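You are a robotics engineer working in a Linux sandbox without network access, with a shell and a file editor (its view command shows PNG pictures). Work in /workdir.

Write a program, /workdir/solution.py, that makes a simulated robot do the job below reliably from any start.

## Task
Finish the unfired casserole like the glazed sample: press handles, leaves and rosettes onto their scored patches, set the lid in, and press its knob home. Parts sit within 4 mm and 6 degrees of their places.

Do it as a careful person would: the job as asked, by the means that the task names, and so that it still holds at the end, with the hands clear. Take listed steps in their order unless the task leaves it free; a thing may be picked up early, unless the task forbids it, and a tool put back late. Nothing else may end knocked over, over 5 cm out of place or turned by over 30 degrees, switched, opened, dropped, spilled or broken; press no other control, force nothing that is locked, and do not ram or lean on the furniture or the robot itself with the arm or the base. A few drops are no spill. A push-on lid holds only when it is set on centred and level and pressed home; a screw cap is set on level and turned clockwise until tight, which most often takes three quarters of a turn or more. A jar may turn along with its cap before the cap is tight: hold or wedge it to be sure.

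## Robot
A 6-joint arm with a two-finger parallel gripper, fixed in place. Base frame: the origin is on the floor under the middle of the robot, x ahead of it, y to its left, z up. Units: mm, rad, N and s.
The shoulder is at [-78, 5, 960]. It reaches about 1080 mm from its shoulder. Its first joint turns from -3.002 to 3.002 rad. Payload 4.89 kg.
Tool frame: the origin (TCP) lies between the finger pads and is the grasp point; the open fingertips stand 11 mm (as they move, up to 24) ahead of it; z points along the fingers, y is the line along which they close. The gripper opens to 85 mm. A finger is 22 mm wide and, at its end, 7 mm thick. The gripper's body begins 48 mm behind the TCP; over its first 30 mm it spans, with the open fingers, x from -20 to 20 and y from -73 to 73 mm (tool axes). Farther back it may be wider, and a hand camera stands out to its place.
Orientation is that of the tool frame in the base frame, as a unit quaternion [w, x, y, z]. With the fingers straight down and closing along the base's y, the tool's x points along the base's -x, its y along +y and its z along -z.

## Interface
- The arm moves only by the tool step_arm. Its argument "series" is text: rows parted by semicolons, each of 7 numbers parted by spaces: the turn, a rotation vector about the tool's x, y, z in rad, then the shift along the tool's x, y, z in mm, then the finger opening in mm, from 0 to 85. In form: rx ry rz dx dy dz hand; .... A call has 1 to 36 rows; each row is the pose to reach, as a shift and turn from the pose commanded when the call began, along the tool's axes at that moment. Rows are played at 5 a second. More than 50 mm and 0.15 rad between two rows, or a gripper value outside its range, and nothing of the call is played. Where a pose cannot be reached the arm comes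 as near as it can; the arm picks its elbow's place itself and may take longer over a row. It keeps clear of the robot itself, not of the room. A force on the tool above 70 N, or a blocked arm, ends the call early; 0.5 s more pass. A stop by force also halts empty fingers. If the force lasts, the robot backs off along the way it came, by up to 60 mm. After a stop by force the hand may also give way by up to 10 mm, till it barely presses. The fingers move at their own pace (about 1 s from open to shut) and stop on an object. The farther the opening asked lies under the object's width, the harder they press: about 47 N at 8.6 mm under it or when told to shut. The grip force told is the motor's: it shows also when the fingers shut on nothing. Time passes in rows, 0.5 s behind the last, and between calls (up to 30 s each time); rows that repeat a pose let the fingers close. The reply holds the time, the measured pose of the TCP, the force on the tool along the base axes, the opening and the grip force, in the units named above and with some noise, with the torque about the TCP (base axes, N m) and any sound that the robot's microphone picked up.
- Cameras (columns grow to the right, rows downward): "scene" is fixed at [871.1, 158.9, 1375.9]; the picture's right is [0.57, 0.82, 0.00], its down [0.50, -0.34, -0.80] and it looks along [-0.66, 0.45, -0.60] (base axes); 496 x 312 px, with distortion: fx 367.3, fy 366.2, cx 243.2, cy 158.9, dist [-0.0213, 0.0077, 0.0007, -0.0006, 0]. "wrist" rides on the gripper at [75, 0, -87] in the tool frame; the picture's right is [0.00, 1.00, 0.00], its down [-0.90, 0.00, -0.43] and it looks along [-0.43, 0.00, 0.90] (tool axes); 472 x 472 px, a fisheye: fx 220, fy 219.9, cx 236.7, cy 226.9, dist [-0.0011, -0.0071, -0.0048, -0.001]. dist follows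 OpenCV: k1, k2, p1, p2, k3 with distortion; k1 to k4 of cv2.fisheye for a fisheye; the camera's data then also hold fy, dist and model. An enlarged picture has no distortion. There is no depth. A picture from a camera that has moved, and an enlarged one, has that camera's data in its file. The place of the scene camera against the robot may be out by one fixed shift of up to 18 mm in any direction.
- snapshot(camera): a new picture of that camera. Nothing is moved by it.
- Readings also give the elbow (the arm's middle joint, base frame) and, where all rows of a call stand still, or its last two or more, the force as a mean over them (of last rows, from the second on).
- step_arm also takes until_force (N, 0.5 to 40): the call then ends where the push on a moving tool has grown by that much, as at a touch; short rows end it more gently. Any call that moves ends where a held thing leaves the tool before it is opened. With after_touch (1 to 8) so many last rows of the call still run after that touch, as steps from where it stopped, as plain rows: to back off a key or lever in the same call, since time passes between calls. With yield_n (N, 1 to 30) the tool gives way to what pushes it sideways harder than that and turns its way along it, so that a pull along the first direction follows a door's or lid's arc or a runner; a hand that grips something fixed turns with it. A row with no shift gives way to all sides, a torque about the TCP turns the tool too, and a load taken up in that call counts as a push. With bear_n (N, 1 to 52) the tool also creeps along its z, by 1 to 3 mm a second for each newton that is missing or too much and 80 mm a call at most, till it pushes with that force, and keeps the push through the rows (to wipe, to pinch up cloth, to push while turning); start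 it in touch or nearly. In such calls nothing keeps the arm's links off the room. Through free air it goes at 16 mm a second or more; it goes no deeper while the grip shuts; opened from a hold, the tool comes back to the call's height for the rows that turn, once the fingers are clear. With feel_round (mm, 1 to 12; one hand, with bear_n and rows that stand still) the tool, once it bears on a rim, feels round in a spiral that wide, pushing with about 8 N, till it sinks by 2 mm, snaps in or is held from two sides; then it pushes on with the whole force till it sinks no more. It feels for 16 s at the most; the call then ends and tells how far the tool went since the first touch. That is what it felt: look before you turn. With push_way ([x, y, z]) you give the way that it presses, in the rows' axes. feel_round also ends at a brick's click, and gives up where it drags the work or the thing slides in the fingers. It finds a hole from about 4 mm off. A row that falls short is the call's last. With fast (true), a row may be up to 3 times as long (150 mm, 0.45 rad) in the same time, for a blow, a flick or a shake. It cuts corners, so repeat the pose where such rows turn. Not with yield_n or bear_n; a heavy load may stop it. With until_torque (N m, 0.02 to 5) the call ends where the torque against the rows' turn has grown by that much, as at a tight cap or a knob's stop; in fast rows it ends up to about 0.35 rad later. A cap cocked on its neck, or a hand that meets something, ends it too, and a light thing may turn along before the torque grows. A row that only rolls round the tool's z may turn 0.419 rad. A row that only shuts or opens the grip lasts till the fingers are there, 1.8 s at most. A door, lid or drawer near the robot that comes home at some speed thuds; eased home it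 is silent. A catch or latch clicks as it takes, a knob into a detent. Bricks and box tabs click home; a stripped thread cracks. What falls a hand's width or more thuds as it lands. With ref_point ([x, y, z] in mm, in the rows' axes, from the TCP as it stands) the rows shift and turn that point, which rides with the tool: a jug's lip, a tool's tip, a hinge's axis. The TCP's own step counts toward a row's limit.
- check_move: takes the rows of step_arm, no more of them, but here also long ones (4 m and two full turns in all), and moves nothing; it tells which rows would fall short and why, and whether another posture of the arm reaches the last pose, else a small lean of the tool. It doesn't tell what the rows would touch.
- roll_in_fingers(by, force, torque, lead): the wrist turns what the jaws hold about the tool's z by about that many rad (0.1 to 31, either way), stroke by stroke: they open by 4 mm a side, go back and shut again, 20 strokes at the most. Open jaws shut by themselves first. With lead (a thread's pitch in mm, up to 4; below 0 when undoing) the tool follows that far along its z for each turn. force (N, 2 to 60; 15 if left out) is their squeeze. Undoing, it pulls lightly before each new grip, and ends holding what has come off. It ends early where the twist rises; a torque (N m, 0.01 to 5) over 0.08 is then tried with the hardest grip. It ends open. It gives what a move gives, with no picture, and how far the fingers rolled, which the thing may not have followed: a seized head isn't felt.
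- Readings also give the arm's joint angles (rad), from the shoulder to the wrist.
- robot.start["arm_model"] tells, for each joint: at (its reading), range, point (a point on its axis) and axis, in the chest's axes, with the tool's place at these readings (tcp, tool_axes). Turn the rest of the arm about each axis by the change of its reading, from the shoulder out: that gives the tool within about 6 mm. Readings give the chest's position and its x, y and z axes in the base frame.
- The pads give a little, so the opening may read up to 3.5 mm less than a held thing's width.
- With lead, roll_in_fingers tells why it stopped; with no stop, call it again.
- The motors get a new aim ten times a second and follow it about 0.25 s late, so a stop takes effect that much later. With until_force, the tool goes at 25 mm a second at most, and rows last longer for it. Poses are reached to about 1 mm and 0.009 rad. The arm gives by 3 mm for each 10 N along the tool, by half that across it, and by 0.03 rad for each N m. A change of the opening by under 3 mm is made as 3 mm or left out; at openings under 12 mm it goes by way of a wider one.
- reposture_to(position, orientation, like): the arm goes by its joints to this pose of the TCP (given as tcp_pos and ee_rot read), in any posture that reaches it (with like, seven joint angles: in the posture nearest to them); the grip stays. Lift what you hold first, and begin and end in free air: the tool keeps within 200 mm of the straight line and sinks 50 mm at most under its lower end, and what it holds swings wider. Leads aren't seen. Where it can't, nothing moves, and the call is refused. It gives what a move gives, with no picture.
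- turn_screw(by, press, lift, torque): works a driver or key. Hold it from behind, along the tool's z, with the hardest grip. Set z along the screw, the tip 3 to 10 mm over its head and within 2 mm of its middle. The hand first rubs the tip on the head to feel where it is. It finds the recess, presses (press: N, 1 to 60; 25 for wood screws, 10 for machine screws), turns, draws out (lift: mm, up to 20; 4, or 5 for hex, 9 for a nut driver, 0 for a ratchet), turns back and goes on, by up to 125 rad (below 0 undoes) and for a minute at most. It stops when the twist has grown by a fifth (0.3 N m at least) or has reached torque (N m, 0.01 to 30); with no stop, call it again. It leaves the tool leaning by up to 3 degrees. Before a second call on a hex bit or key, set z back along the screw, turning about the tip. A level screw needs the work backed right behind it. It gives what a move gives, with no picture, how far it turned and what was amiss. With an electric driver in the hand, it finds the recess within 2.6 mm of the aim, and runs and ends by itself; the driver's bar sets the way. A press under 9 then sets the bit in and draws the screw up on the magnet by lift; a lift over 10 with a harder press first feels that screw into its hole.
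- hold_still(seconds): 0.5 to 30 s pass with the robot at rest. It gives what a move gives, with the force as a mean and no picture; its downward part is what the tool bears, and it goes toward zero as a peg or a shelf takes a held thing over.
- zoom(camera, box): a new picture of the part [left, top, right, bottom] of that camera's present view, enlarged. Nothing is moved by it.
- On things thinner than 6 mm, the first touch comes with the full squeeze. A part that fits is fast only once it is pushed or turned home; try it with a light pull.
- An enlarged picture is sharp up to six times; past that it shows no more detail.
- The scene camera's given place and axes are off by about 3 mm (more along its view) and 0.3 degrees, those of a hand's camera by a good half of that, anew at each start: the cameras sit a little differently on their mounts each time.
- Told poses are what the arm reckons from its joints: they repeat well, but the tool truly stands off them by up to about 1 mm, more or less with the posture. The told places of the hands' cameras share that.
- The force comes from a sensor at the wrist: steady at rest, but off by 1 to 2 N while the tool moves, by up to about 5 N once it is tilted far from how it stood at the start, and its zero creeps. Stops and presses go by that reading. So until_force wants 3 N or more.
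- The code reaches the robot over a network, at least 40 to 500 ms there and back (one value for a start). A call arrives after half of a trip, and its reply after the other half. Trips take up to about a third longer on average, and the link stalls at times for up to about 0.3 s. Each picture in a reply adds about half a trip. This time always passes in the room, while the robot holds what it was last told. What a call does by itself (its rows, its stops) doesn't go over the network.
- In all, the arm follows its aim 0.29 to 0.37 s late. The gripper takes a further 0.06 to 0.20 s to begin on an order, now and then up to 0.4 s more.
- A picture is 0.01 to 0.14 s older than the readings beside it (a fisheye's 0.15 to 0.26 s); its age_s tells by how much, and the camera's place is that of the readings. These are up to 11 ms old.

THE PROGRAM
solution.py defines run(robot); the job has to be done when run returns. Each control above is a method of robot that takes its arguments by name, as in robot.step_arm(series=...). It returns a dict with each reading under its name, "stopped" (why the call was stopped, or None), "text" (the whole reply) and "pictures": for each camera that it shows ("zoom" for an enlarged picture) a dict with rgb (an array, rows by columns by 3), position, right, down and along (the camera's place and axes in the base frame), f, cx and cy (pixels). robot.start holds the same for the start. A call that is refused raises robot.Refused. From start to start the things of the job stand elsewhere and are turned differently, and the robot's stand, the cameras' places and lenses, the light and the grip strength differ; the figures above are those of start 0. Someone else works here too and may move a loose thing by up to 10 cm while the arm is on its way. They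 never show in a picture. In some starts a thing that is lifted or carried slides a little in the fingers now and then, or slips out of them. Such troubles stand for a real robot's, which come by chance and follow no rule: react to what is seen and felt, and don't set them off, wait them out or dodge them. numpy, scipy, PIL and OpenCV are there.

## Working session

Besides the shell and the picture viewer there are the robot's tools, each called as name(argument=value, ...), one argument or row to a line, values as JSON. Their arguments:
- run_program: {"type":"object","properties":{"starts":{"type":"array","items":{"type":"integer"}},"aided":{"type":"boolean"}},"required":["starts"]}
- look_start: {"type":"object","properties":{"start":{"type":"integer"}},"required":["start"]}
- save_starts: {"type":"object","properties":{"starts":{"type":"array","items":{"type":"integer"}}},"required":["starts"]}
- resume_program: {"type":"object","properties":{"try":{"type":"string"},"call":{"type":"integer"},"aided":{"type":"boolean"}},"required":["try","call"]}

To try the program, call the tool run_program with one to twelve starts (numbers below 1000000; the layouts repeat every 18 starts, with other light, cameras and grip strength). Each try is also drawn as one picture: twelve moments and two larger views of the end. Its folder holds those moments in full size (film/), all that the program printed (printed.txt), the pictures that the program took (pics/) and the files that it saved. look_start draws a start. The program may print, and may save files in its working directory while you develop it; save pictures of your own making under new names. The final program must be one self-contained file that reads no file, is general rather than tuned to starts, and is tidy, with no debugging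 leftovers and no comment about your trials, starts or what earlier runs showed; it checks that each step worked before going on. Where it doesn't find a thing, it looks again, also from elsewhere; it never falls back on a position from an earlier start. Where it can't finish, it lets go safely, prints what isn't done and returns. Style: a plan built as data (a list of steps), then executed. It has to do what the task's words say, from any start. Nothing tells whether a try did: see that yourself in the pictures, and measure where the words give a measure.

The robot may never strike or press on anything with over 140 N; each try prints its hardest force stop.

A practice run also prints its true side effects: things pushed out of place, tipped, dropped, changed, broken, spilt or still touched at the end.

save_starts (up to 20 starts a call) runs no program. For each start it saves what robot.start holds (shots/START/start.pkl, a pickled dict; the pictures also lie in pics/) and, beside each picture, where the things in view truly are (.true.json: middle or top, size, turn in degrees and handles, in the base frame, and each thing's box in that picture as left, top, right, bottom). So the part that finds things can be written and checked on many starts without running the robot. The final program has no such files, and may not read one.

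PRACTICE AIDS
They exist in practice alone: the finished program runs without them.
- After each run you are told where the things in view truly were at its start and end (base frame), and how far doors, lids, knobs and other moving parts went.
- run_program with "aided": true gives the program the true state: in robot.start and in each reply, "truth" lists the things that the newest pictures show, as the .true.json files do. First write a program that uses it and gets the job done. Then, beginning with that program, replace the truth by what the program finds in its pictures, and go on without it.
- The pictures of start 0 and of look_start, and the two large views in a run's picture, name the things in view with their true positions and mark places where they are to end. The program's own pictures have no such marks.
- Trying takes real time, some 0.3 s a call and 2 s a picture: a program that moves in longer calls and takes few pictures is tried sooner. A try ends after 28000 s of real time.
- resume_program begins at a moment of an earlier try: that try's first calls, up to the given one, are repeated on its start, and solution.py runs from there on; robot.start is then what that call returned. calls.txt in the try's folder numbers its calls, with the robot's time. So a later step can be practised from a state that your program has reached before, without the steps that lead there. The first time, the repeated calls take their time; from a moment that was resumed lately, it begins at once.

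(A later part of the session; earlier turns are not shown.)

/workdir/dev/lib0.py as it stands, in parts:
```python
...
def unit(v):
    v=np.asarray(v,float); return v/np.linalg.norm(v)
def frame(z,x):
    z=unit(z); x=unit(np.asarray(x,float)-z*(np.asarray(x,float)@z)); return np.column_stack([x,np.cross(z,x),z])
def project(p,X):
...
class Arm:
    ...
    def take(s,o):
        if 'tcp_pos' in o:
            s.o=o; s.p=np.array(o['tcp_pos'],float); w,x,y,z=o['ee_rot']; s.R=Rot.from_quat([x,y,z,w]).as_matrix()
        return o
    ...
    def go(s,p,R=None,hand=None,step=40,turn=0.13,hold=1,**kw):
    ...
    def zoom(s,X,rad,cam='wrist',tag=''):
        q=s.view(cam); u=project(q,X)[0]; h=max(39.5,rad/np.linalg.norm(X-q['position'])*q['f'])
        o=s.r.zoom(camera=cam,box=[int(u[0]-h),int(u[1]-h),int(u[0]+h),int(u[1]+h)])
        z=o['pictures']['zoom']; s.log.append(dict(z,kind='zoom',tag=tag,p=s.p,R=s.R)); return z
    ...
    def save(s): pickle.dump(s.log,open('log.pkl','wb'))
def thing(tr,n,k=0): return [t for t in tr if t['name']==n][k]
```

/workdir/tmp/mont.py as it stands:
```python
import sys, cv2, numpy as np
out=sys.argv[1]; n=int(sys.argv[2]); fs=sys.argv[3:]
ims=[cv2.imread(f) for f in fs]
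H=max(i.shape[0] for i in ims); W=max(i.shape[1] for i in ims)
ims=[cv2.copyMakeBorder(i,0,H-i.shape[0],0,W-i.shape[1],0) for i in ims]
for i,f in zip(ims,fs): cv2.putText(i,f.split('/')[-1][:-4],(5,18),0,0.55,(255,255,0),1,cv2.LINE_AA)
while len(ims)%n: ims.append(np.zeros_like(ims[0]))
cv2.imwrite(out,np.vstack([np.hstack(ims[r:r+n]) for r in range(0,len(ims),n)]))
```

run_program(
  starts=[8],
  aided=true,
)

```text
start 8: the program ran to its end; ended at 84 s after 44 calls; force stops 0; side effects: none; picture: runs/005_start8/film.png
truly, at the start (base frame, mm): loop handle middle [489.0, 575.0, 780.0], turned 44.0 degrees; loop handle middle [545.0, 518.0, 780.0], turned 44.0 degrees; clay leaf middle [432.0, 519.0, 769.0], turned -46.0 degrees; clay leaf middle [488.0, 462.0, 769.0], turned -46.0 degrees; clay rosette middle [375.0, 463.0, 769.0], turned -46.0 degrees; clay rosette middle [431.0, 406.0, 769.0], turned -46.0 degrees; knobless lid middle [152.0, 845.0, 757.0], turned -50.0 degrees; clay knob middle [105.0, 686.0, 754.0], turned -137.0 degrees; slate slab middle [460.0, 491.0, 752.0], turned -46.0 degrees; unfired casserole middle [315.0, 675.0, 803.0], turned -45.0 degrees
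truly, at the end (base frame, mm): loop handle middle [489.0, 575.0, 780.0], turned 44.0 degrees; loop handle middle [545.0, 518.0, 780.0], turned 44.0 degrees; clay leaf middle [432.0, 519.0, 769.0], turned -46.0 degrees; clay leaf middle [488.0, 462.0, 769.0], turned -46.0 degrees; clay rosette middle [375.0, 463.0, 769.0], turned -46.0 degrees; clay rosette middle [431.0, 406.0, 769.0], turned -46.0 degrees; knobless lid middle [152.0, 845.0, 757.0], turned -50.0 degrees; clay knob middle [105.0, 686.0, 754.0], turned -137.0 degrees; glazed sample middle [456.0, 986.0, 929.0], turned -45.0 degrees; unfired casserole middle [315.0, 675.0, 803.0], turned -45.0 degrees; sample plinth middle [456.0, 986.0, 795.0], turned -45.0 degrees; little red pot middle [87.0, 1030.0, 769.0], turned -45.0 degrees; yellow witness cone middle [13.0, 890.0, 774.0], turned -45.0 degrees; pink witness cone middle [-13.0, 864.0, 774.0], turned -45.0 degrees; dark cone rack middle [-14.0, 863.0, 748.0], turned 45.0 degrees; white witness cone middle [-38.0, 839.0, 774.0], turned -45.0 degrees
truly, parts that move: brown carton left top flap turns from 90 (shut) to 0 (open) degrees: 0 at the start, 0 to 0 on the way, 0 at the end; brown carton left wall turns from 90 (shut) to 0 (open) degrees: 2 at the start, 2 to 2 on the way, 2 at the end; brown carton left bottom flap turns from 90 (shut) to 0 (open) degrees: 0 at the start, 0 to 0 on the way, 0 at the end; brown carton front bottom flap turns from 90 (shut) to 0 (open) degrees: 0 at the start, 0 to 0 on the way, 0 at the end
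]
chest axes: [[1.0, 0.0, 0.0], [0.0, 1.0, 0.0], [0.0, 0.0, 1.0]]
go [290. 860. 780.] err [-0.3 -0.2 -0.5] rot [ 0.19 -0.17 -0.03] F [0.4, -0.1, -1.4] w 19.9 0.1 stop None []
go [290. 860. 750.] err [-0.4  0.  14.4] rot [-0.04  0.11 -0.  ] F [0.4, 0.2, 0.1] w 19.9 0.0 stop stopped in row 18: the force on the tool changed by as much as was asked; the commanded pose now lies on the row's line, as far along as the tool got []
20 [289.6 860.  764.4]
t: 65.8
tcp_pos: [289.6, 860.0, 764.4]
ee_rot: [0.002, -0.383, 0.924, -0.001]
force: [0.4, 0.1, -0.2]
mean force: [0.38, 0.11, -0.15]
wrist_torque: [-0.01, 0.03, 0.0]
grip_width: 19.9
finger_force: 0.0
joint angles: [1.161, 1.227, 0.0, 0.595, 1.822, 1.576, 0.374]
elbow: [212.8, 370.0, 1104.0]
chest position: [0.1, 0.0, 960.0]
chest axes: [[1.0, 0.0, 0.0], [0.0, 1.0, 0.0], [0.0, 0.0, 1.0]]
go [290. 860. 780.] err [ 0.7 -0.4  0. ] rot [-0.19  0.17 -0.03] F [0.5, 0.6, -0.5] w 30.0 0.0 stop None []
go [290. 860. 750.] err [ 0.  -0.1 13.7] rot [-0.06 -0.15 -0.  ] F [0.3, -0.1, 0.5] w 30.0 0.1 stop stopped in row 20: the force on the tool changed by as much as was asked; the commanded pose now lies on the row's line, as far along as the tool got []
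30 [290.  859.9 763.7]
t: 73.8
tcp_pos: [290.0, 859.9, 763.7]
ee_rot: [-0.002, -0.383, 0.924, 0.001]
force: [0.3, -0.2, -0.1]
mean force: [0.18, -0.14, 0.09]
wrist_torque: [0.01, 0.02, 0.01]
grip_width: 30.0
finger_force: 0.0
joint angles: [1.157, 1.225, 0.0, 0.597, 1.824, 1.567, 0.372]
elbow: [214.2, 369.1, 1103.9]
chest position: [0.1, 0.0, 960.0]
chest axes: [[1.0, 0.0, 0.0], [0.0, 1.0, 0.0], [0.0, 0.0, 1.0]]
go [290. 860. 780.] err [0.1 0.7 0.1] rot [-0.19  0.17 -0.03] F [0.0, 0.3, -1.5] w 49.9 0.1 stop None []
go [290. 860. 750.] err [-0.3  0.2 11.3] rot [-0.06 -0.15 -0.  ] F [0.6, 0.3, 0.2] w 49.9 0.4 stop stopped in row 22: the force on the tool changed by as much as was asked; the commanded pose now lies on the row's line, as far along as the tool got []
50 [289.7 860.2 761.3]
t: 82.1
tcp_pos: [289.7, 860.2, 761.3]
ee_rot: [-0.002, -0.383, 0.924, 0.001]
force: [0.5, 0.1, -0.2]
mean force: [0.44, 0.08, -0.17]
wrist_torque: [-0.02, 0.06, 0.0]
grip_width: 49.9
finger_force: 0.0
joint angles: [1.157, 1.229, 0.0, 0.597, 1.826, 1.567, 0.372]
elbow: [214.0, 369.9, 1102.1]
chest position: [0.1, 0.0, 960.0]
chest axes: [[1.0, 0.0, 0.0], [0.0, 1.0, 0.0], [0.0, 0.0, 1.0]]
go [290. 860. 900.] err [-0.1 -0.7  0.1] rot [-0.06 -0.15 -0.  ] F [0.4, -0.3, -0.6] w 49.9 0.1 stop None []
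```

```bash
cd /workdir; grep -E "^(0|20|30|50) \[" runs/005_start8/printed.txt; grep -c . runs/005_start8/printed.txt; grep "^go" runs/005_start8/printed.txt | awk '{print}' | head -16 | cut -c1-150; python3 tmp/mont.py tmp/a.png 4 runs/005_start8/pics/*zoom*.png
```

```text
0 [289.8 860.2 764.3]
20 [289.6 860.  764.4]
30 [290.  859.9 763.7]
50 [289.7 860.2 761.3]
82
go [ 331.7  861.7 1051.1] err [-1.  -0.4 -0.3] rot [0.19 0.26 0.04] F [0.0, -1.0, 1.0] w 85.2 0.0 stop None []
go [ 280.9  970.7 1051.1] err [ 31.5 -68.9   0. ] rot [ -9.92  -0.19 -22.94] F [1.3, -0.7, 0.5] w 85.2 0.0 stop None []
go [ 440.7  810.9 1051.1] err [ 0.4 -0.5  0.7] rot [ 0.07 -0.06 -0.06] F [-0.3, -0.5, 1.2] w 85.2 0.0 stop None []
go [ 441.1  810.4 1081.8] err [-0.2  0.4 -0.8] rot [0. 0. 0.] F [0.7, -0.8, 1.1] w 85.2 0.0 stop None []
go [506.9 599.1 899.1] err [ 0.2 -0.3  1.6] rot [ 0.18  0.18 -0.24] F [0.0, 1.7, -2.3] w 85.2 0.1 stop None []
go [449.5 543.4 888.1] err [ 0.1  0.1 -0. ] rot [-0.22 -0.26  0.19] F [0.4, 1.2, -1.6] w 85.2 0.0 stop None []
go [391.9 487.8 888.1] err [-0.2 -0.  -0.3] rot [-0.04  0.23 -0.16] F [0.5, 1.1, -2.1] w 85.2 0.0 stop None []
go [391.7 487.8 947.8] err [0.  0.2 0.8] rot [0.17 0.12 0.14] F [0.6, 0.9, -2.5] w 85.2 0.1 stop None []
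go [599.3 461.8 861.9] err [-0.2  0.1 -0.5] rot [ 0.13  0.15 -0.08] F [-0.7, -0.1, -0.4] w 85.2 0.1 stop None []
go [ 330.  450. 1020.] err [ 0.6 -0.1  1. ] rot [-0.11 -0.04 -0.03] F [0.4, 0.1, -0.4] w 85.2 0.0 stop None []
go [ 120.  600. 1000.] err [-0.4  0.   0.3] rot [ 0.22  0.29 -0.05] F [0.2, -0.4, -1.0] w 85.2 0.2 stop None []
go [ 52.3 594.7 817. ] err [-0.2  0.7  0.2] rot [-0.09 -0.15  0.52] F [0.3, -1.2, 2.5] w 85.2 0.0 stop None []
go [ 120.  600. 1000.] err [-0.5  0.5  0.6] rot [-0.07  0.09 -0.05] F [0.4, 0.7, -0.6] w 85.2 0.1 stop None []
go [ 120.  600. 1000.] err [ 0.4  0.4 -0.4] rot [-0.07  0.09 -0.05] F [0.5, 0.9, -1.0] w 85.2 0.1 stop None []
go [ 99.3 753.7 820. ] err [ 0.  -0.7  0.3] rot [ 0.12 -0.02 -0.13] F [0.7, -1.6, 2.4] w 85.2 0.1 stop None []
go [ 120.  600. 1000.] err [ 0.1 -0.1  0. ] rot [-0.19 -0.13 -0.3 ] F [-0.2, -0.2, -1.3] w 85.2 0.0 stop None []
```

View /workdir/tmp/a.png

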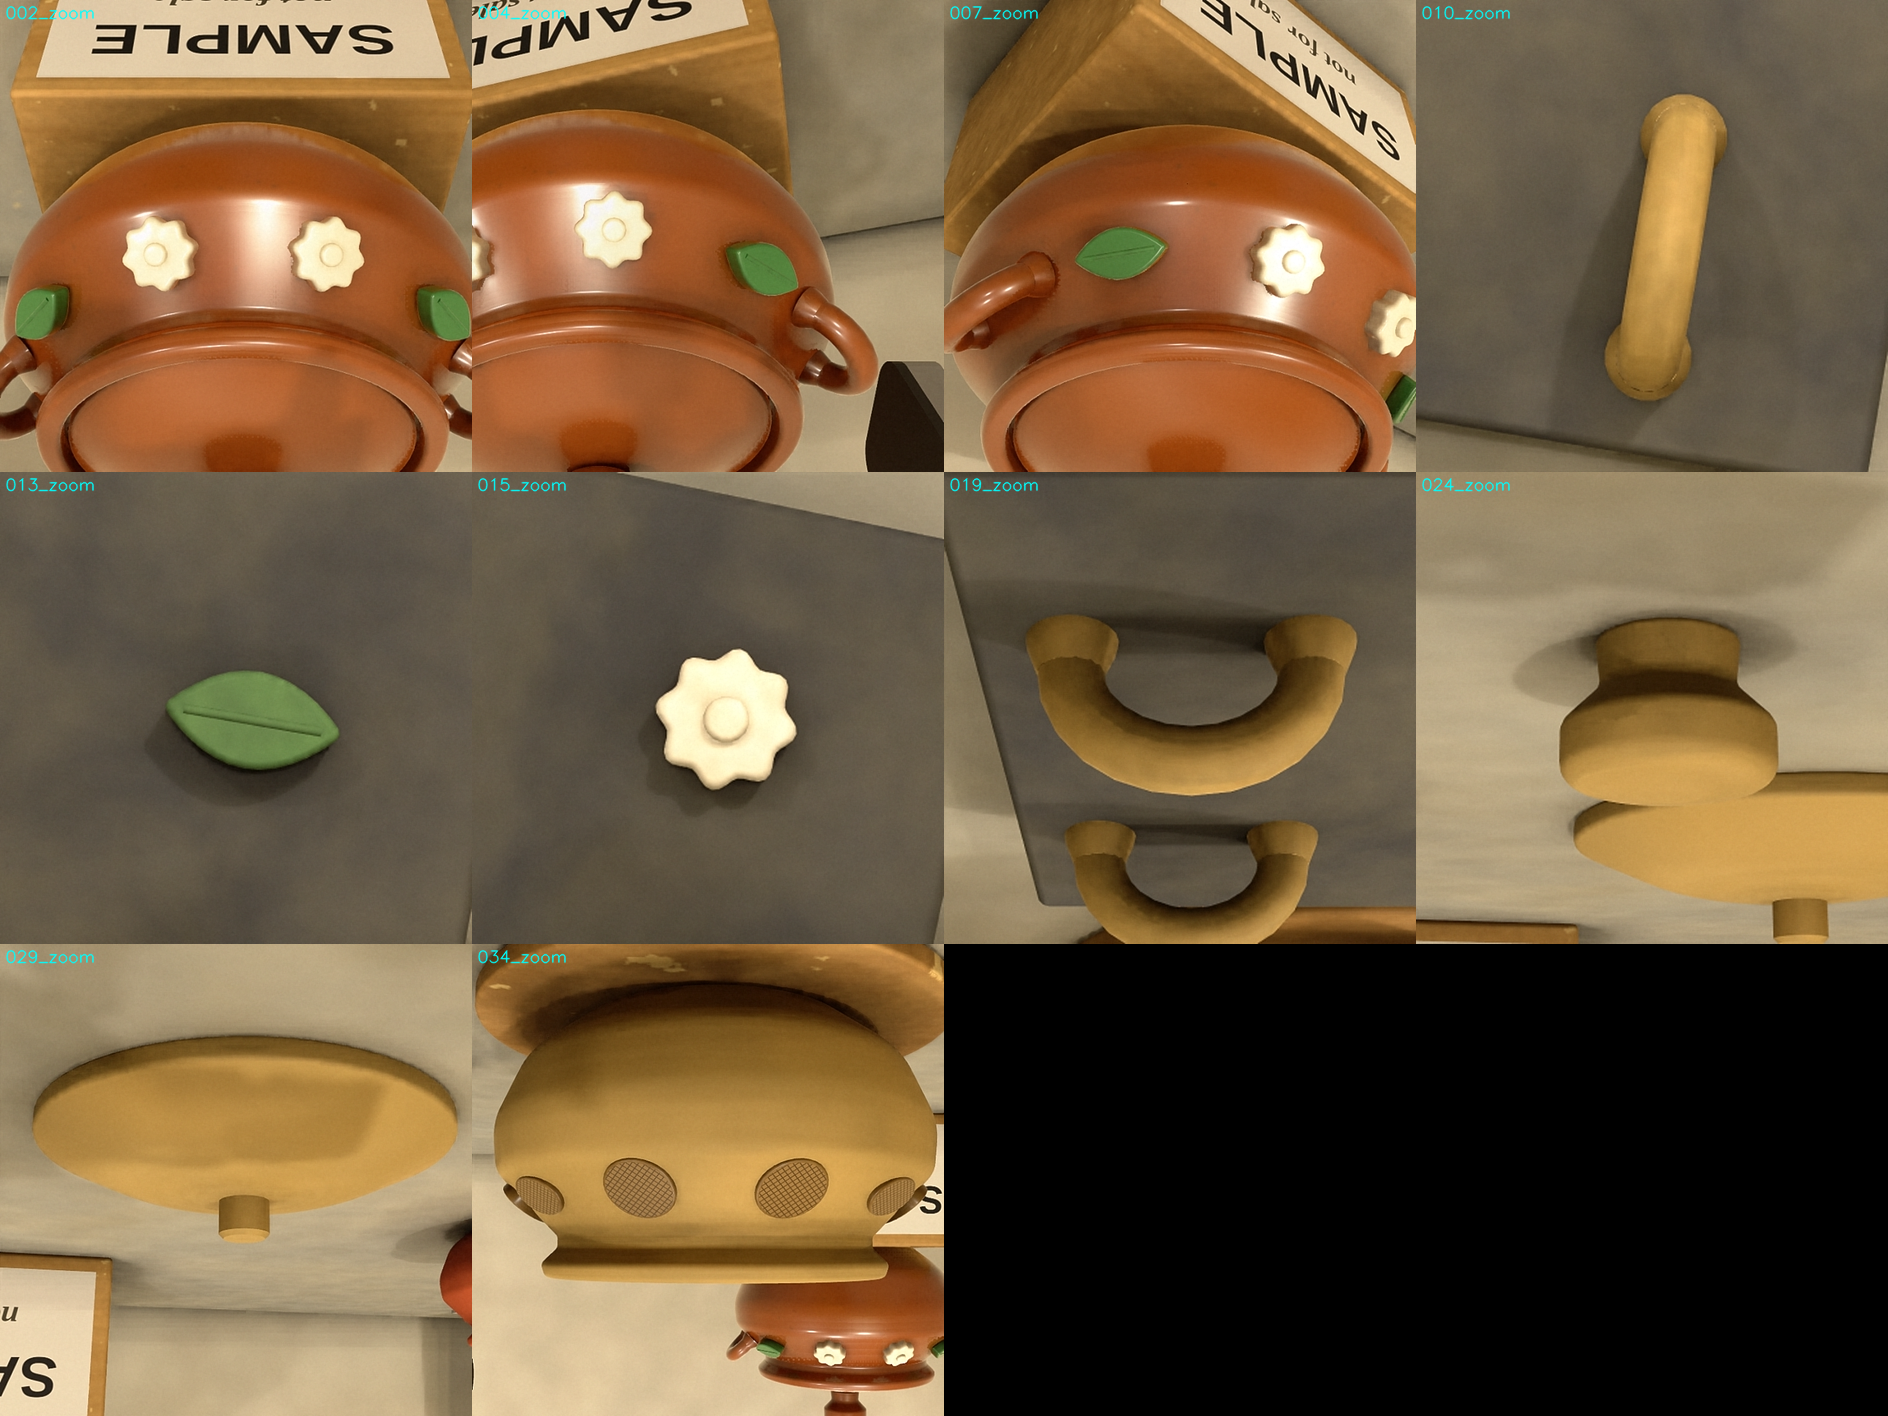

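```bash
cd /workdir; cat > tmp/geo3.py <<'EOF'
import sys; sys.path.insert(0,'dev')
from lib0 import *
L=pickle.load(open('runs/005_start8/log.pkl','rb'))
Z={q['tag']:q for q in L if q['kind']=='zoom'}
def rect(q,c,w,z0,z1,s,t=None,g=5):
    c=np.array(c,float); d=q['position']-c; d[2]=0; d=unit(d)
    if t is None: t=np.cross([0,0,1],d)
    S,H=np.meshgrid(np.arange(-w,w,1/s),np.arange(z1,z0,-1/s))
    X=np.r_[c[:2],0]+S.reshape(-1,1)*t+H.reshape(-1,1)*[0,0,1]
    im=cv2.remap(q['rgb'],project(q,X).astype(np.float32).reshape(*S.shape,2),None,cv2.INTER_CUBIC)[:,:,::-1].copy()
    ov=im.copy()
    for x in range(-int(w//g)*g,int(w),g):
        cv2.line(ov,(int((x+w)*s),0),(int((x+w)*s),im.shape[0]),(255,0,0),1)
        if x%(2*g)==0: cv2.putText(ov,str(x),(int((x+w)*s),12),0,0.4,(0,0,255))
    for z in range(int(z0//g)*g,z1,g):
        cv2.line(ov,(0,int((z1-z)*s)),(im.shape[1],int((z1-z)*s)),(255,0,0),1); 
        if z%(2*g)==0: cv2.putText(ov,str(z),(0,int((z1-z)*s)),0,0.4,(0,0,255))
    return cv2.addWeighted(im,0.6,ov,0.4,0)
a=rect(Z['clay knob'],[105,686,754],30,730,780,10)
b=rect(Z['hside'],[545,518,780],40,755,805,10,t=np.array([np.cos(np.radians(44)),np.sin(np.radians(44)),0]))
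c=rect(Z['knobless lid'],[152,845,757],70,735,785,10)
d=rect(Z['potside'],[315,675,803],116.6,790,875,6)
cv2.imwrite('tmp/a.png',np.vstack([np.hstack([a,b]),c,d]))
EOF
python3 tmp/geo3.py
```

```text
(no output)
```

View /workdir/tmp/a.png

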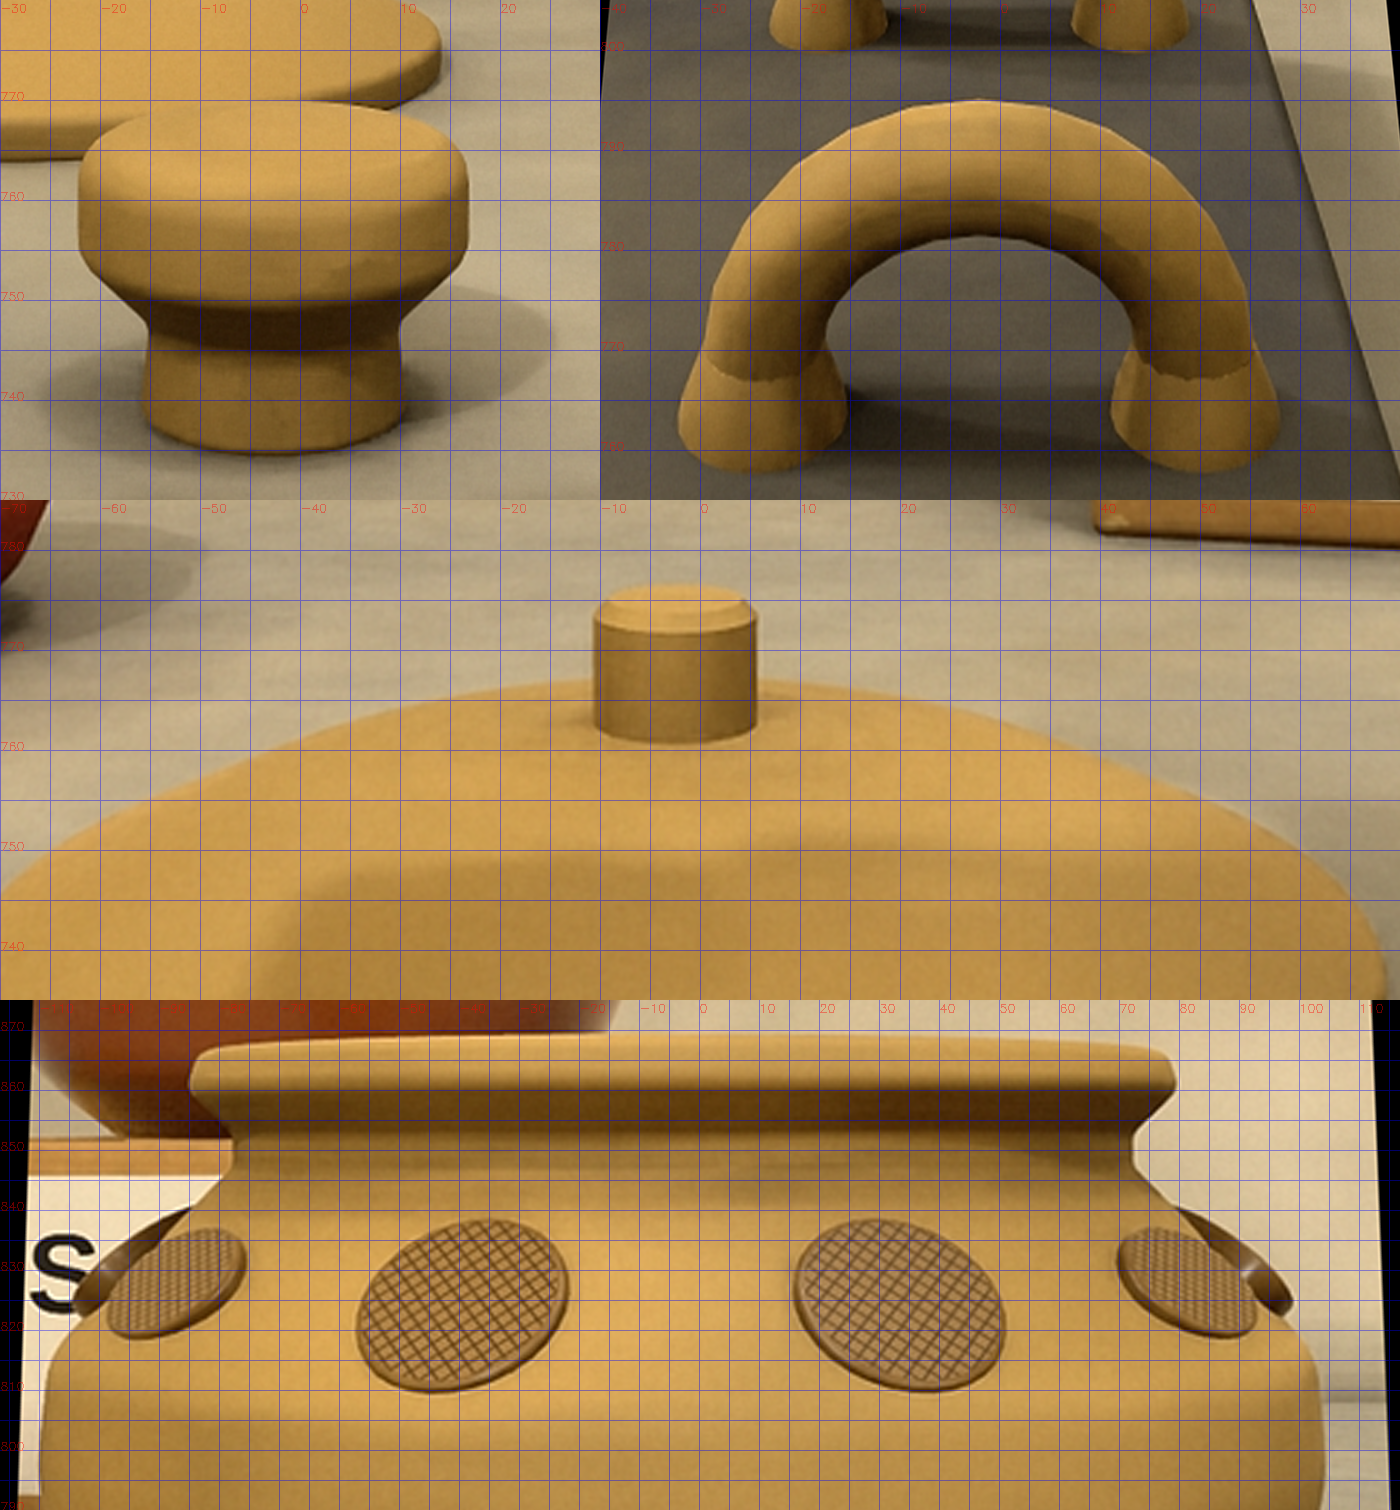

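```bash
cd /workdir; cat > dev/e3.py <<'EOF'
E=lambda az: np.array([np.cos(np.radians(az)),np.sin(np.radians(az)),0])
Zu=np.array([0,0,1.])
def short(o): return ' | '.join(l for l in o['text'].split('\n') if not l.startswith(('chest','elbow','joint','ee_rot')))
def run(robot):
    a=Arm(robot); tr=robot.start['truth']
    c=np.array(thing(tr,'unfired casserole')['centre'],float); c[2]=0
    def tru(name):
        o=robot.snapshot(camera='wrist')
        for t in o['truth']:
            if t['name']==name: print('    TRUE',{k:v for k,v in t.items() if k not in('box','name')})
    def still(n,hand,**kw):
        o=a.take(robot.step_arm(series=';'.join([f'0 0 0 0 0 0 {hand}']*n),**kw)); return o
    for name,k,az,h,w,xaz,F in (('loop handle',0,315,38,12,180,(5,10,15,20,30)),('loop handle',1,135,38,12,180,(8,)),('clay leaf',0,279,25.8,17,180,(5,10,20,30)),('clay rosette',0,243,25.8,22,180+22.5+45,(10,))):
        print('=====',name,az)
        t=thing(tr,name,k); P=np.array(t['centre'],float); P[2]=765+h
        R=frame(-Zu,E(t['yaw']+xaz))
        a.go([*a.p[:2],960]); a.go([*P[:2],960],R,hand=w+20); a.go(P+[0,0,30]); a.go(P,step=10); a.go(P)
        a.zoom(a.p+a.R[:,2]*22,25,tag='pre')
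        a.hand=w-4; print(short(still(6,a.hand)))
        a.go(P+[0,0,30],step=15); a.zoom(a.p+a.R[:,2]*22,25,tag='held'); tru(name)
        n=unit(E(az)+Zu); Q=c+E(az)*87.6+Zu*833
        tg=E(az+90); tg=tg*np.sign(tg@R[:,0])
        R2=frame(-n,tg)
        if 'ros' in name: R2=frame(-n,Zu)@Rot.from_euler('z',-22.5+180,degrees=True).as_matrix()
        a.go([*P[:2],960]); a.go(Q+n*(h+110),R2); a.go(Q+n*(h+12),step=20); a.go(Q+n*(h+12))
        a.zoom(a.p+a.R[:,2]*30,30,tag='near'); tru(name)
        o=a.go(Q+n*(h-8),step=1,until_force=3); print('touch',(a.p-Q)@n-h,short(o))
        for f in F:
            o=still(10,a.hand,bear_n=f); print('bear',f,round((a.p-Q)@n-h,2),short(o))
        tru(name)
        o=a.go(a.p+n*10,step=1,until_force=None) if 0 else None
        o=still(8,a.hand,bear_n=1); print('bear',1,round((a.p-Q)@n-h,2),short(o))
        p0=a.p.copy()
        for d in (1,1):
            o=a.take(robot.step_arm(series=';'.join([f'0 0 0 0 0 -1 {a.hand}']*4))); print('pull',round((a.p-Q)@n-h,2),short(o))
        o=a.take(robot.step_arm(series=';'.join([f'0 0 0 0 0 2 {a.hand}']*4)))
        a.hand=w+6; print(short(still(5,a.hand)))
        a.go(Q+n*(h+60),step=15); a.zoom(Q,40,tag='after'); tru(name)
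        a.go(Q+n*(h+110))
    a.save()
EOF
cat dev/lib0.py dev/e3.py > solution.py
```

```text
(no output)
```

run_program(
  starts=[8],
  aided=true,
)

```text
start 8: the program ran to its end; ended at 189 s after 119 calls; force stops 1, the hardest at 84 N; side effects: none; picture: runs/006_start8/film.png
truly, at the start (base frame, mm): loop handle middle [489.0, 575.0, 780.0], turned 44.0 degrees; loop handle middle [545.0, 518.0, 780.0], turned 44.0 degrees; clay leaf middle [432.0, 519.0, 769.0], turned -46.0 degrees; clay leaf middle [488.0, 462.0, 769.0], turned -46.0 degrees; clay rosette middle [375.0, 463.0, 769.0], turned -46.0 degrees; clay rosette middle [431.0, 406.0, 769.0], turned -46.0 degrees; knobless lid middle [152.0, 845.0, 757.0], turned -50.0 degrees; clay knob middle [105.0, 686.0, 754.0], turned -137.0 degrees; slate slab middle [460.0, 491.0, 752.0], turned -46.0 degrees; unfired casserole middle [315.0, 675.0, 803.0], turned -45.0 degrees
truly, at the end (base frame, mm): loop handle middle [364.0, 590.0, 747.0], turned 8.0 degrees; loop handle middle [217.0, 816.0, 747.0], turned 46.0 degrees; clay leaf middle [318.0, 647.0, 754.0], turned -7.0 degrees; clay leaf middle [488.0, 462.0, 769.0], turned -46.0 degrees; clay rosette middle [278.0, 620.0, 750.0], turned -28.0 degrees; clay rosette middle [431.0, 406.0, 769.0], turned -46.0 degrees; knobless lid middle [145.0, 852.0, 757.0], turned -46.0 degrees; clay knob middle [105.0, 686.0, 754.0], turned -137.0 degrees; unfired casserole middle [306.0, 730.0, 803.0], turned -43.0 degrees; slate slab middle [460.0, 491.0, 752.0], turned -46.0 degrees
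truly, parts that move: brown carton left top flap turns from 90 (shut) to 0 (open) degrees: 0 at the start, 0 to 0 on the way, 0 at the end; brown carton left wall turns from 90 (shut) to 0 (open) degrees: 2 at the start, 2 to 2 on the way, 2 at the end
3.1 859.7] err [0.  0.2 0.8] rot [0. 0. 0.] F [0.8, -0.8, 1.8] w 24.0 18.4 stop None []
    TRUE {'centre': [270.0, 586.0, 845.0], 'size': [24.0, 24.0, 8.0], 'yaw': 8.0, 'tilt': 45, 'foot_top_z': [830.0, 859.0]}
    TRUE {'centre': [431.0, 406.0, 769.0], 'size': [24.0, 24.0, 8.0], 'yaw': -46.0, 'tilt': 0, 'foot_top_z': [765.0, 773.0]}
go [269.5 585.7 845.6] err [ 0.6 -0.6 -0.1] rot [0. 0. 0.] F [0.8, -1.2, 2.2] w 24.0 18.7 stop None []
touch -7.849627695380054 t: 172.9 | tcp_pos: [270.1, 585.1, 845.5] | force: [0.8, -1.2, 2.2] | wrist_torque: [-0.07, 0.15, 0.09] | grip_width: 24.0 | finger_force: 18.7 | stops so far: 1, the hardest at 84 N
bear 10 -19.31 t: 175.7 | tcp_pos: [273.4, 592.4, 837.3] | force: [0.0, -1.5, 2.3] | mean force: [0.29, -1.11, 2.26] | wrist_torque: [-0.04, 0.08, 0.04] | grip_width: 24.0 | finger_force: 18.8 | stops so far: 1, the hardest at 84 N
    TRUE {'centre': [281.0, 605.0, 821.0], 'size': [24.0, 24.0, 8.0], 'yaw': 8.0, 'tilt': 45, 'foot_top_z': [807.0, 836.0]}
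    TRUE {'centre': [431.0, 406.0, 769.0], 'size': [24.0, 24.0, 8.0], 'yaw': -46.0, 'tilt': 0, 'foot_top_z': [765.0, 773.0]}
bear 1 -17.07 t: 178.4 | tcp_pos: [273.0, 591.3, 839.3] | force: [0.3, -1.3, 2.5] | mean force: [0.04, -1.51, 2.23] | wrist_torque: [-0.07, 0.11, 0.05] | grip_width: 24.0 | finger_force: 18.3 | stops so far: 1, the hardest at 84 N
pull -16.34 t: 180.0 | tcp_pos: [272.7, 590.4, 839.4] | force: [0.2, -1.6, 2.2] | mean force: [0.36, -1.28, 2.25] | wrist_torque: [-0.02, 0.1, 0.05] | grip_width: 24.0 | finger_force: 18.1 | stops so far: 1, the hardest at 84 N
pull -15.74 t: 181.6 | tcp_pos: [272.4, 590.5, 840.2] | force: [0.0, -1.0, 2.0] | mean force: [0.06, -1.02, 2.07] | wrist_torque: [-0.07, 0.07, 0.0] | grip_width: 24.0 | finger_force: 19.0 | stops so far: 1, the hardest at 84 N
t: 185.2 | tcp_pos: [272.8, 591.4, 839.2] | force: [0.3, -1.4, 1.8] | mean force: [0.53, -1.39, 1.79] | wrist_torque: [0.0, 0.09, 0.07] | grip_width: 28.1 | finger_force: 0.1 | stops so far: 1, the hardest at 84 N
go [247.7 542.9 893.7] err [ 0.2 -0.1 -0.4] rot [0.01 0.04 0.07] F [0.1, -0.9, 1.9] w 28.1 0.1 stop None []
    TRUE {'centre': [278.0, 620.0, 750.0], 'size': [24.0, 24.0, 8.0], 'yaw': -28.0, 'tilt': 37, 'foot_top_z': [738.0, 762.0]}
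    TRUE {'centre': [431.0, 406.0, 769.0], 'size': [24.0, 24.0, 8.0], 'yaw': -46.0, 'tilt': 0, 'foot_top_z': [765.0, 773.0]}
go [231.6 511.4 929. ] err [-0.4 -0.4  0.3] rot [-0.01 -0.04 -0.07] F [0.9, -0.8, 2.0] w 28.1 0.2 stop None []
```

```bash
cd /workdir; sed -e 's/wrist_torque/T/; s/tcp_pos/p/; s/grip_width/w/; s/finger_force/ff/; s/ | force: [^|]*| mean/ | mean/' runs/006_start8/printed.txt | cut -c1-260 | head -75
```

```text
===== loop handle 315
go [318.6 435.1 960. ] err [ 0.2 -0.1 -0.1] rot [0. 0. 0.] F [0.2, 0.3, -0.6] w 85.2 0.0 stop None []
go [489. 575. 960.] err [-0.5  0.3 -0.4] rot [-0.15  0.06  0.31] F [-0.2, 0.2, -0.9] w 31.7 0.0 stop None []
go [489. 575. 833.] err [ 0.6 -0.1  0.4] rot [ 0.    0.   -0.47] F [0.0, 0.4, -0.3] w 31.7 0.1 stop None []
go [489. 575. 803.] err [ 0.4 -0.5  0. ] rot [-0.11 -0.04 -0.  ] F [0.1, 0.2, 0.0] w 31.7 0.1 stop None []
go [489. 575. 803.] err [-0.2  0.6 -0.1] rot [0. 0. 0.] F [0.2, 0.8, 0.0] w 31.7 0.0 stop None []
t: 11.9 | p: [488.8, 575.6, 802.9] | mean force: [0.19, 0.64, -0.18] | T: [-0.08, 0.03, 0.0] | w: 11.3 | ff: 19.9
go [489. 575. 833.] err [-0.8 -0.4 -0.2] rot [0. 0. 0.] F [0.3, 0.2, -1.0] w 11.3 18.4 stop None []
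    TRUE {'centre': [489.0, 574.0, 810.0], 'size': [58.0, 16.0, 33.0], 'yaw': 44.0, 'tilt': 0, 'foot_top_z': [793.0, 826.0]}
    TRUE {'centre': [545.0, 518.0, 780.0], 'size': [58.0, 16.0, 33.0], 'yaw': 44.0, 'tilt': 0, 'foot_top_z': [764.0, 796.0]}
go [489. 575. 960.] err [0.5 0.3 0.6] rot [0. 0. 0.] F [0.1, 0.8, -0.9] w 11.3 19.1 stop None []
go [450.9 539.1 937.7] err [-0.3  0.8 -0.1] rot [ 0.16 -0.17  0.06] F [0.2, -0.4, 0.3] w 11.3 19.0 stop None []
go [401.9 588.1 868.4] err [-0.3 -0.5 -0.8] rot [0. 0. 0.] F [-0.6, -0.4, 0.1] w 11.3 18.4 stop None []
go [401.9 588.1 868.4] err [0.1 0.3 0.3] rot [0. 0. 0.] F [-0.6, -0.8, 0.3] w 11.3 18.6 stop None []
    TRUE {'centre': [391.0, 600.0, 852.0], 'size': [58.0, 16.0, 33.0], 'yaw': 45.0, 'tilt': 45, 'foot_top_z': [835.0, 870.0]}
    TRUE {'centre': [545.0, 518.0, 780.0], 'size': [58.0, 16.0, 33.0], 'yaw': 44.0, 'tilt': 0, 'foot_top_z': [764.0, 796.0]}
go [391.9 598.1 854.2] err [ 3.6 -4.4  5.2] rot [0. 0. 0.] F [-0.4, -0.6, 0.8] w 11.3 18.4 stop stopped in row 16: the force on the tool changed by as much as was asked; the commanded pose now lies on the row's line, as far along as the tool got []
touch -0.374935008616724 t: 25.9 | p: [395.5, 593.7, 859.4] | force: [-0.4, -0.6, 0.8] | T: [-0.06, -0.17, -0.16] | w: 11.3 | ff: 18.4 | stopped in row 16: the force on the tool changed by as much as was asked; the commanded pose now lies on the row's line, as
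bear 5 -1.38 t: 28.7 | p: [395.3, 594.8, 858.9] | mean force: [0.65, -4.05, 3.09] | T: [-0.01, -0.06, -0.08] | w: 11.3 | ff: 19.1
bear 10 -4.4 t: 31.6 | p: [393.3, 596.3, 857.1] | mean force: [1.97, -4.88, 6.75] | T: [-0.19, -0.32, -0.18] | w: 10.8 | ff: 19.0
bear 15 -8.08 t: 34.4 | p: [391.4, 598.5, 854.8] | mean force: [2.45, -6.98, 10.52] | T: [-0.13, -0.32, -0.22] | w: 10.8 | ff: 19.0
bear 20 -13.29 t: 37.2 | p: [389.1, 601.4, 851.1] | mean force: [3.69, -9.27, 14.6] | T: [-0.06, 0.01, -0.02] | w: 10.8 | ff: 18.9
bear 30 -16.65 t: 38.4 | p: [387.9, 604.5, 849.4] | mean force: [4.61, -10.74, 16.41] | T: [0.02, -0.17, -0.21] | w: 10.8 | ff: 17.8 | stops so far: 1, the hardest at 84 N | stopped in row 3: the force on the tool passed its limit at 84 N (the readings are fro
    TRUE {'centre': [382.0, 608.0, 843.0], 'size': [58.0, 16.0, 33.0], 'yaw': 45.0, 'tilt': 46, 'foot_top_z': [825.0, 860.0]}
    TRUE {'centre': [545.0, 518.0, 780.0], 'size': [58.0, 16.0, 33.0], 'yaw': 44.0, 'tilt': 0, 'foot_top_z': [764.0, 796.0]}
bear 1 -17.73 t: 41.1 | p: [387.0, 604.5, 848.5] | mean force: [-0.28, -0.82, 0.46] | T: [-0.01, -0.12, -0.16] | w: 10.8 | ff: 17.7 | stops so far: 1, the hardest at 84 N
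pull -17.85 t: 42.7 | p: [387.2, 604.8, 848.4] | mean force: [-0.03, -0.62, 0.26] | T: [0.01, -0.1, -0.14] | w: 10.8 | ff: 17.5 | stops so far: 1, the hardest at 84 N
pull -16.45 t: 44.3 | p: [388.1, 604.3, 849.4] | mean force: [-0.43, -0.17, 0.05] | T: [-0.05, -0.11, -0.11] | w: 10.8 | ff: 18.2 | stops so far: 1, the hardest at 84 N
t: 47.9 | p: [386.9, 605.6, 848.0] | mean force: [1.04, -2.05, 0.69] | T: [0.01, -0.03, -0.07] | w: 18.0 | ff: 0.1 | stops so far: 1, the hardest at 84 N
go [425.9 564.1 902.3] err [-0.1 -0.8 -0.5] rot [0. 0. 0.] F [-0.9, -0.3, -0.5] w 18.0 0.0 stop None []
    TRUE {'centre': [377.0, 582.0, 750.0], 'size': [58.0, 16.0, 33.0], 'yaw': 19.0, 'tilt': 120, 'foot_top_z': [732.0, 768.0]}
    TRUE {'centre': [545.0, 518.0, 780.0], 'size': [58.0, 16.0, 33.0], 'yaw': 44.0, 'tilt': 0, 'foot_top_z': [764.0, 796.0]}
go [450.9 539.1 937.7] err [-0.3  0.3  0.7] rot [0. 0. 0.] F [-0.7, -0.5, 0.0] w 18.0 0.1 stop None []
===== loop handle 135
go [450.6 539.4 960. ] err [-0.4  0.  -0.5] rot [0. 0. 0.] F [-0.8, -0.1, -0.2] w 18.0 0.0 stop None []
go [545. 518. 960.] err [1.  0.5 0.7] rot [-0.11 -0.04 -0.05] F [-0.8, -0.2, -0.9] w 31.9 0.1 stop None []
go [545. 518. 833.] err [-0.4 -0.6 -0.6] rot [0. 0. 0.] F [0.9, 0.6, 0.1] w 31.7 0.1 stop None []
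go [545. 518. 803.] err [-0.1 -0.3 -0.1] rot [0. 0. 0.] F [0.7, 0.2, -0.3] w 31.7 0.0 stop None []
go [545. 518. 803.] err [-0.1 -0.4  0.1] rot [0. 0. 0.] F [0.5, 0.2, -0.2] w 31.7 0.2 stop None []
t: 63.2 | p: [544.9, 517.6, 803.1] | mean force: [0.67, 0.12, -0.25] | T: [-0.03, 0.1, 0.01] | w: 11.3 | ff: 17.3 | stops so far: 1, the hardest at 84 N
go [545. 518. 833.] err [ 0.2  0.5 -0.2] rot [0. 0. 0.] F [0.3, 0.0, -0.8] w 11.3 17.4 stop None []
    TRUE {'centre': [377.0, 582.0, 750.0], 'size': [58.0, 16.0, 33.0], 'yaw': 19.0, 'tilt': 120, 'foot_top_z': [732.0, 768.0]}
    TRUE {'centre': [546.0, 519.0, 810.0], 'size': [58.0, 16.0, 33.0], 'yaw': 44.0, 'tilt': 1, 'foot_top_z': [794.0, 826.0]}
go [545. 518. 960.] err [0.3 0.3 0.3] rot [0. 0. 0.] F [0.4, 0.2, -0.7] w 11.3 17.9 stop None []
go [179.1 810.9 937.7] err [ 38.3 -31.4   0.7] rot [-4.64 -0.16  0.24] F [1.6, 1.0, -1.9] w 11.3 18.2 stop None []
go [228.1 761.9 868.4] err [ 0.4 -0.3  0.2] rot [0.11 0.08 0.08] F [1.2, 0.7, -1.1] w 11.3 17.8 stop None []
go [228.1 761.9 868.4] err [-0.7 -0.  -0.7] rot [-0.04  0.1  -0.04] F [1.4, 0.7, -0.9] w 11.3 18.3 stop None []
    TRUE {'centre': [377.0, 582.0, 750.0], 'size': [58.0, 16.0, 33.0], 'yaw': 19.0, 'tilt': 120, 'foot_top_z': [732.0, 768.0]}
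    TRUE {'centre': [238.0, 752.0, 850.0], 'size': [58.0, 16.0, 33.0], 'yaw': 45.0, 'tilt': 40, 'foot_top_z': [832.0, 868.0]}
go [238.1 751.9 854.2] err [-7.3  7.   9.2] rot [0. 0. 0.] F [1.3, 1.0, -1.2] w 11.3 17.6 stop stopped in row 9: the force on the tool changed by as much as was asked; the commanded pose now lies on the row's line, as far along as the tool got []
touch 5.603492116129466 t: 76.2 | p: [230.8, 758.9, 863.4] | force: [1.3, 1.0, -1.2] | T: [-0.12, 0.12, -0.09] | w: 11.3 | ff: 17.6 | stops so far: 1, the hardest at 84 N | stopped in row 9: the force on the tool changed by as much as was asked; the commanded 
bear 8 5.3 t: 79.0 | p: [230.7, 758.9, 862.9] | mean force: [-4.26, 5.42, 3.88] | T: [-0.14, 0.11, -0.08] | w: 11.3 | ff: 18.5 | stops so far: 1, the hardest at 84 N
    TRUE {'centre': [377.0, 581.0, 749.0], 'size': [58.0, 16.0, 33.0], 'yaw': 20.0, 'tilt': 113, 'foot_top_z': [731.0, 767.0]}
    TRUE {'centre': [242.0, 749.0, 846.0], 'size': [58.0, 16.0, 33.0], 'yaw': 45.0, 'tilt': 42, 'foot_top_z': [828.0, 864.0]}
bear 1 5.6 t: 81.7 | p: [230.6, 759.4, 862.9] | mean force: [-1.74, 2.57, -0.08] | T: [-0.05, 0.19, -0.07] | w: 11.3 | ff: 17.3 | stops so far: 1, the hardest at 84 N
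pull 6.27 t: 83.3 | p: [229.9, 759.9, 863.0] | mean force: [-2.92, 4.04, -0.69] | T: [-0.1, 0.09, 0.01] | w: 11.3 | ff: 17.7 | stops so far: 1, the hardest at 84 N
pull 6.16 t: 84.9 | p: [231.0, 759.5, 863.9] | mean force: [0.54, 0.85, -1.41] | T: [-0.13, 0.1, -0.06] | w: 11.3 | ff: 18.3 | stops so far: 1, the hardest at 84 N
t: 89.0 | p: [229.9, 760.0, 863.4] | mean force: [1.42, 0.88, -1.51] | T: [-0.13, 0.17, -0.11] | w: 18.0 | ff: 0.0 | stops so far: 1, the hardest at 84 N
go [204.1 785.9 902.3] err [ 1.7 -1.  -0.6] rot [0. 0. 0.] F [1.3, 1.1, -1.7] w 18.0 0.1 stop None []
    TRUE {'centre': [372.0, 581.0, 749.0], 'size': [58.0, 16.0, 33.0], 'yaw': 19.0, 'tilt': 113, 'foot_top_z': [731.0, 767.0]}
    TRUE {'centre': [241.0, 750.0, 846.0], 'size': [58.0, 16.0, 33.0], 'yaw': 45.0, 'tilt': 46, 'foot_top_z': [829.0, 864.0]}
go [179.1 810.9 937.7] err [ 21.9 -22.8 -30.2] rot [-0.21 -0.2   0.01] F [1.8, 0.3, -1.9] w 18.0 0.0 stop None []
===== clay leaf 279
go [201.  788.1 960. ] err [  0.1  -2.4 -35.3] rot [-0.17 -0.22 -0.03] F [1.3, 0.6, -1.1] w 18.0 0.0 stop None []
go [432. 519. 960.] err [ 0.6  0.1 -0.2] rot [-0.04 -0.11  0.01] F [0.0, 0.2, -1.0] w 37.2 0.0 stop None []
go [432.  519.  820.8] err [-0.5  0.7  0.2] rot [-0.    0.   -0.11] F [-0.7, 0.4, -0.7] w 37.2 0.0 stop None []
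go [432.  519.  790.8] err [-0.4  0.3 -0.3] rot [0. 0. 0.] F [0.5, -0.1, -0.9] w 37.2 0.0 stop None []
go [432.  519.  790.8] err [ 0.6  0.  -0.3] rot [0. 0. 0.] F [0.6, 0.2, -0.5] w 37.2 0.0 stop None []
t: 104.9 | p: [432.6, 519.0, 790.5] | mean force: [0.38, 0.13, -0.46] | T: [-0.05, 0.02, 0.01] | w: 16.8 | ff: 16.4 | stops so far: 1, the hardest at 84 N
go [432.  519.  820.8] err [-0.8 -0.3 -0.2] rot [0. 0. 0.] F [0.4, -0.3, -0.7] w 16.8 17.0 stop None []
    TRUE {'centre': [431.0, 519.0, 799.0], 'size': [32.0, 17.0, 8.0], 'yaw': -46.0, 'tilt': 0, 'foot_top_z': [795.0, 803.0]}
    TRUE {'centre': [488.0, 462.0, 769.0], 'size': [32.0, 17.0, 8.0], 'yaw': -46.0, 'tilt': 0, 'foot_top_z': [765.0, 773.0]}
go [432. 519. 960.] err [ 0.5 -0.2  0.4] rot [0. 0. 0.] F [0.2, 0.4, -1.1] w 16.8 16.9 stop None []
go [343.7 493.6 929. ] err [0.8 0.3 0.6] rot [-0.05 -0.18  0.11] F [0.5, -0.7, 1.8] w 16.8 18.2 stop None []
go [332.9 562.1 859.7] err [-1.1 -0.3 -0.6] rot [0. 0. 0.] F [-0.3, -1.3, 1.3] w 16.8 17.3 stop None []
```

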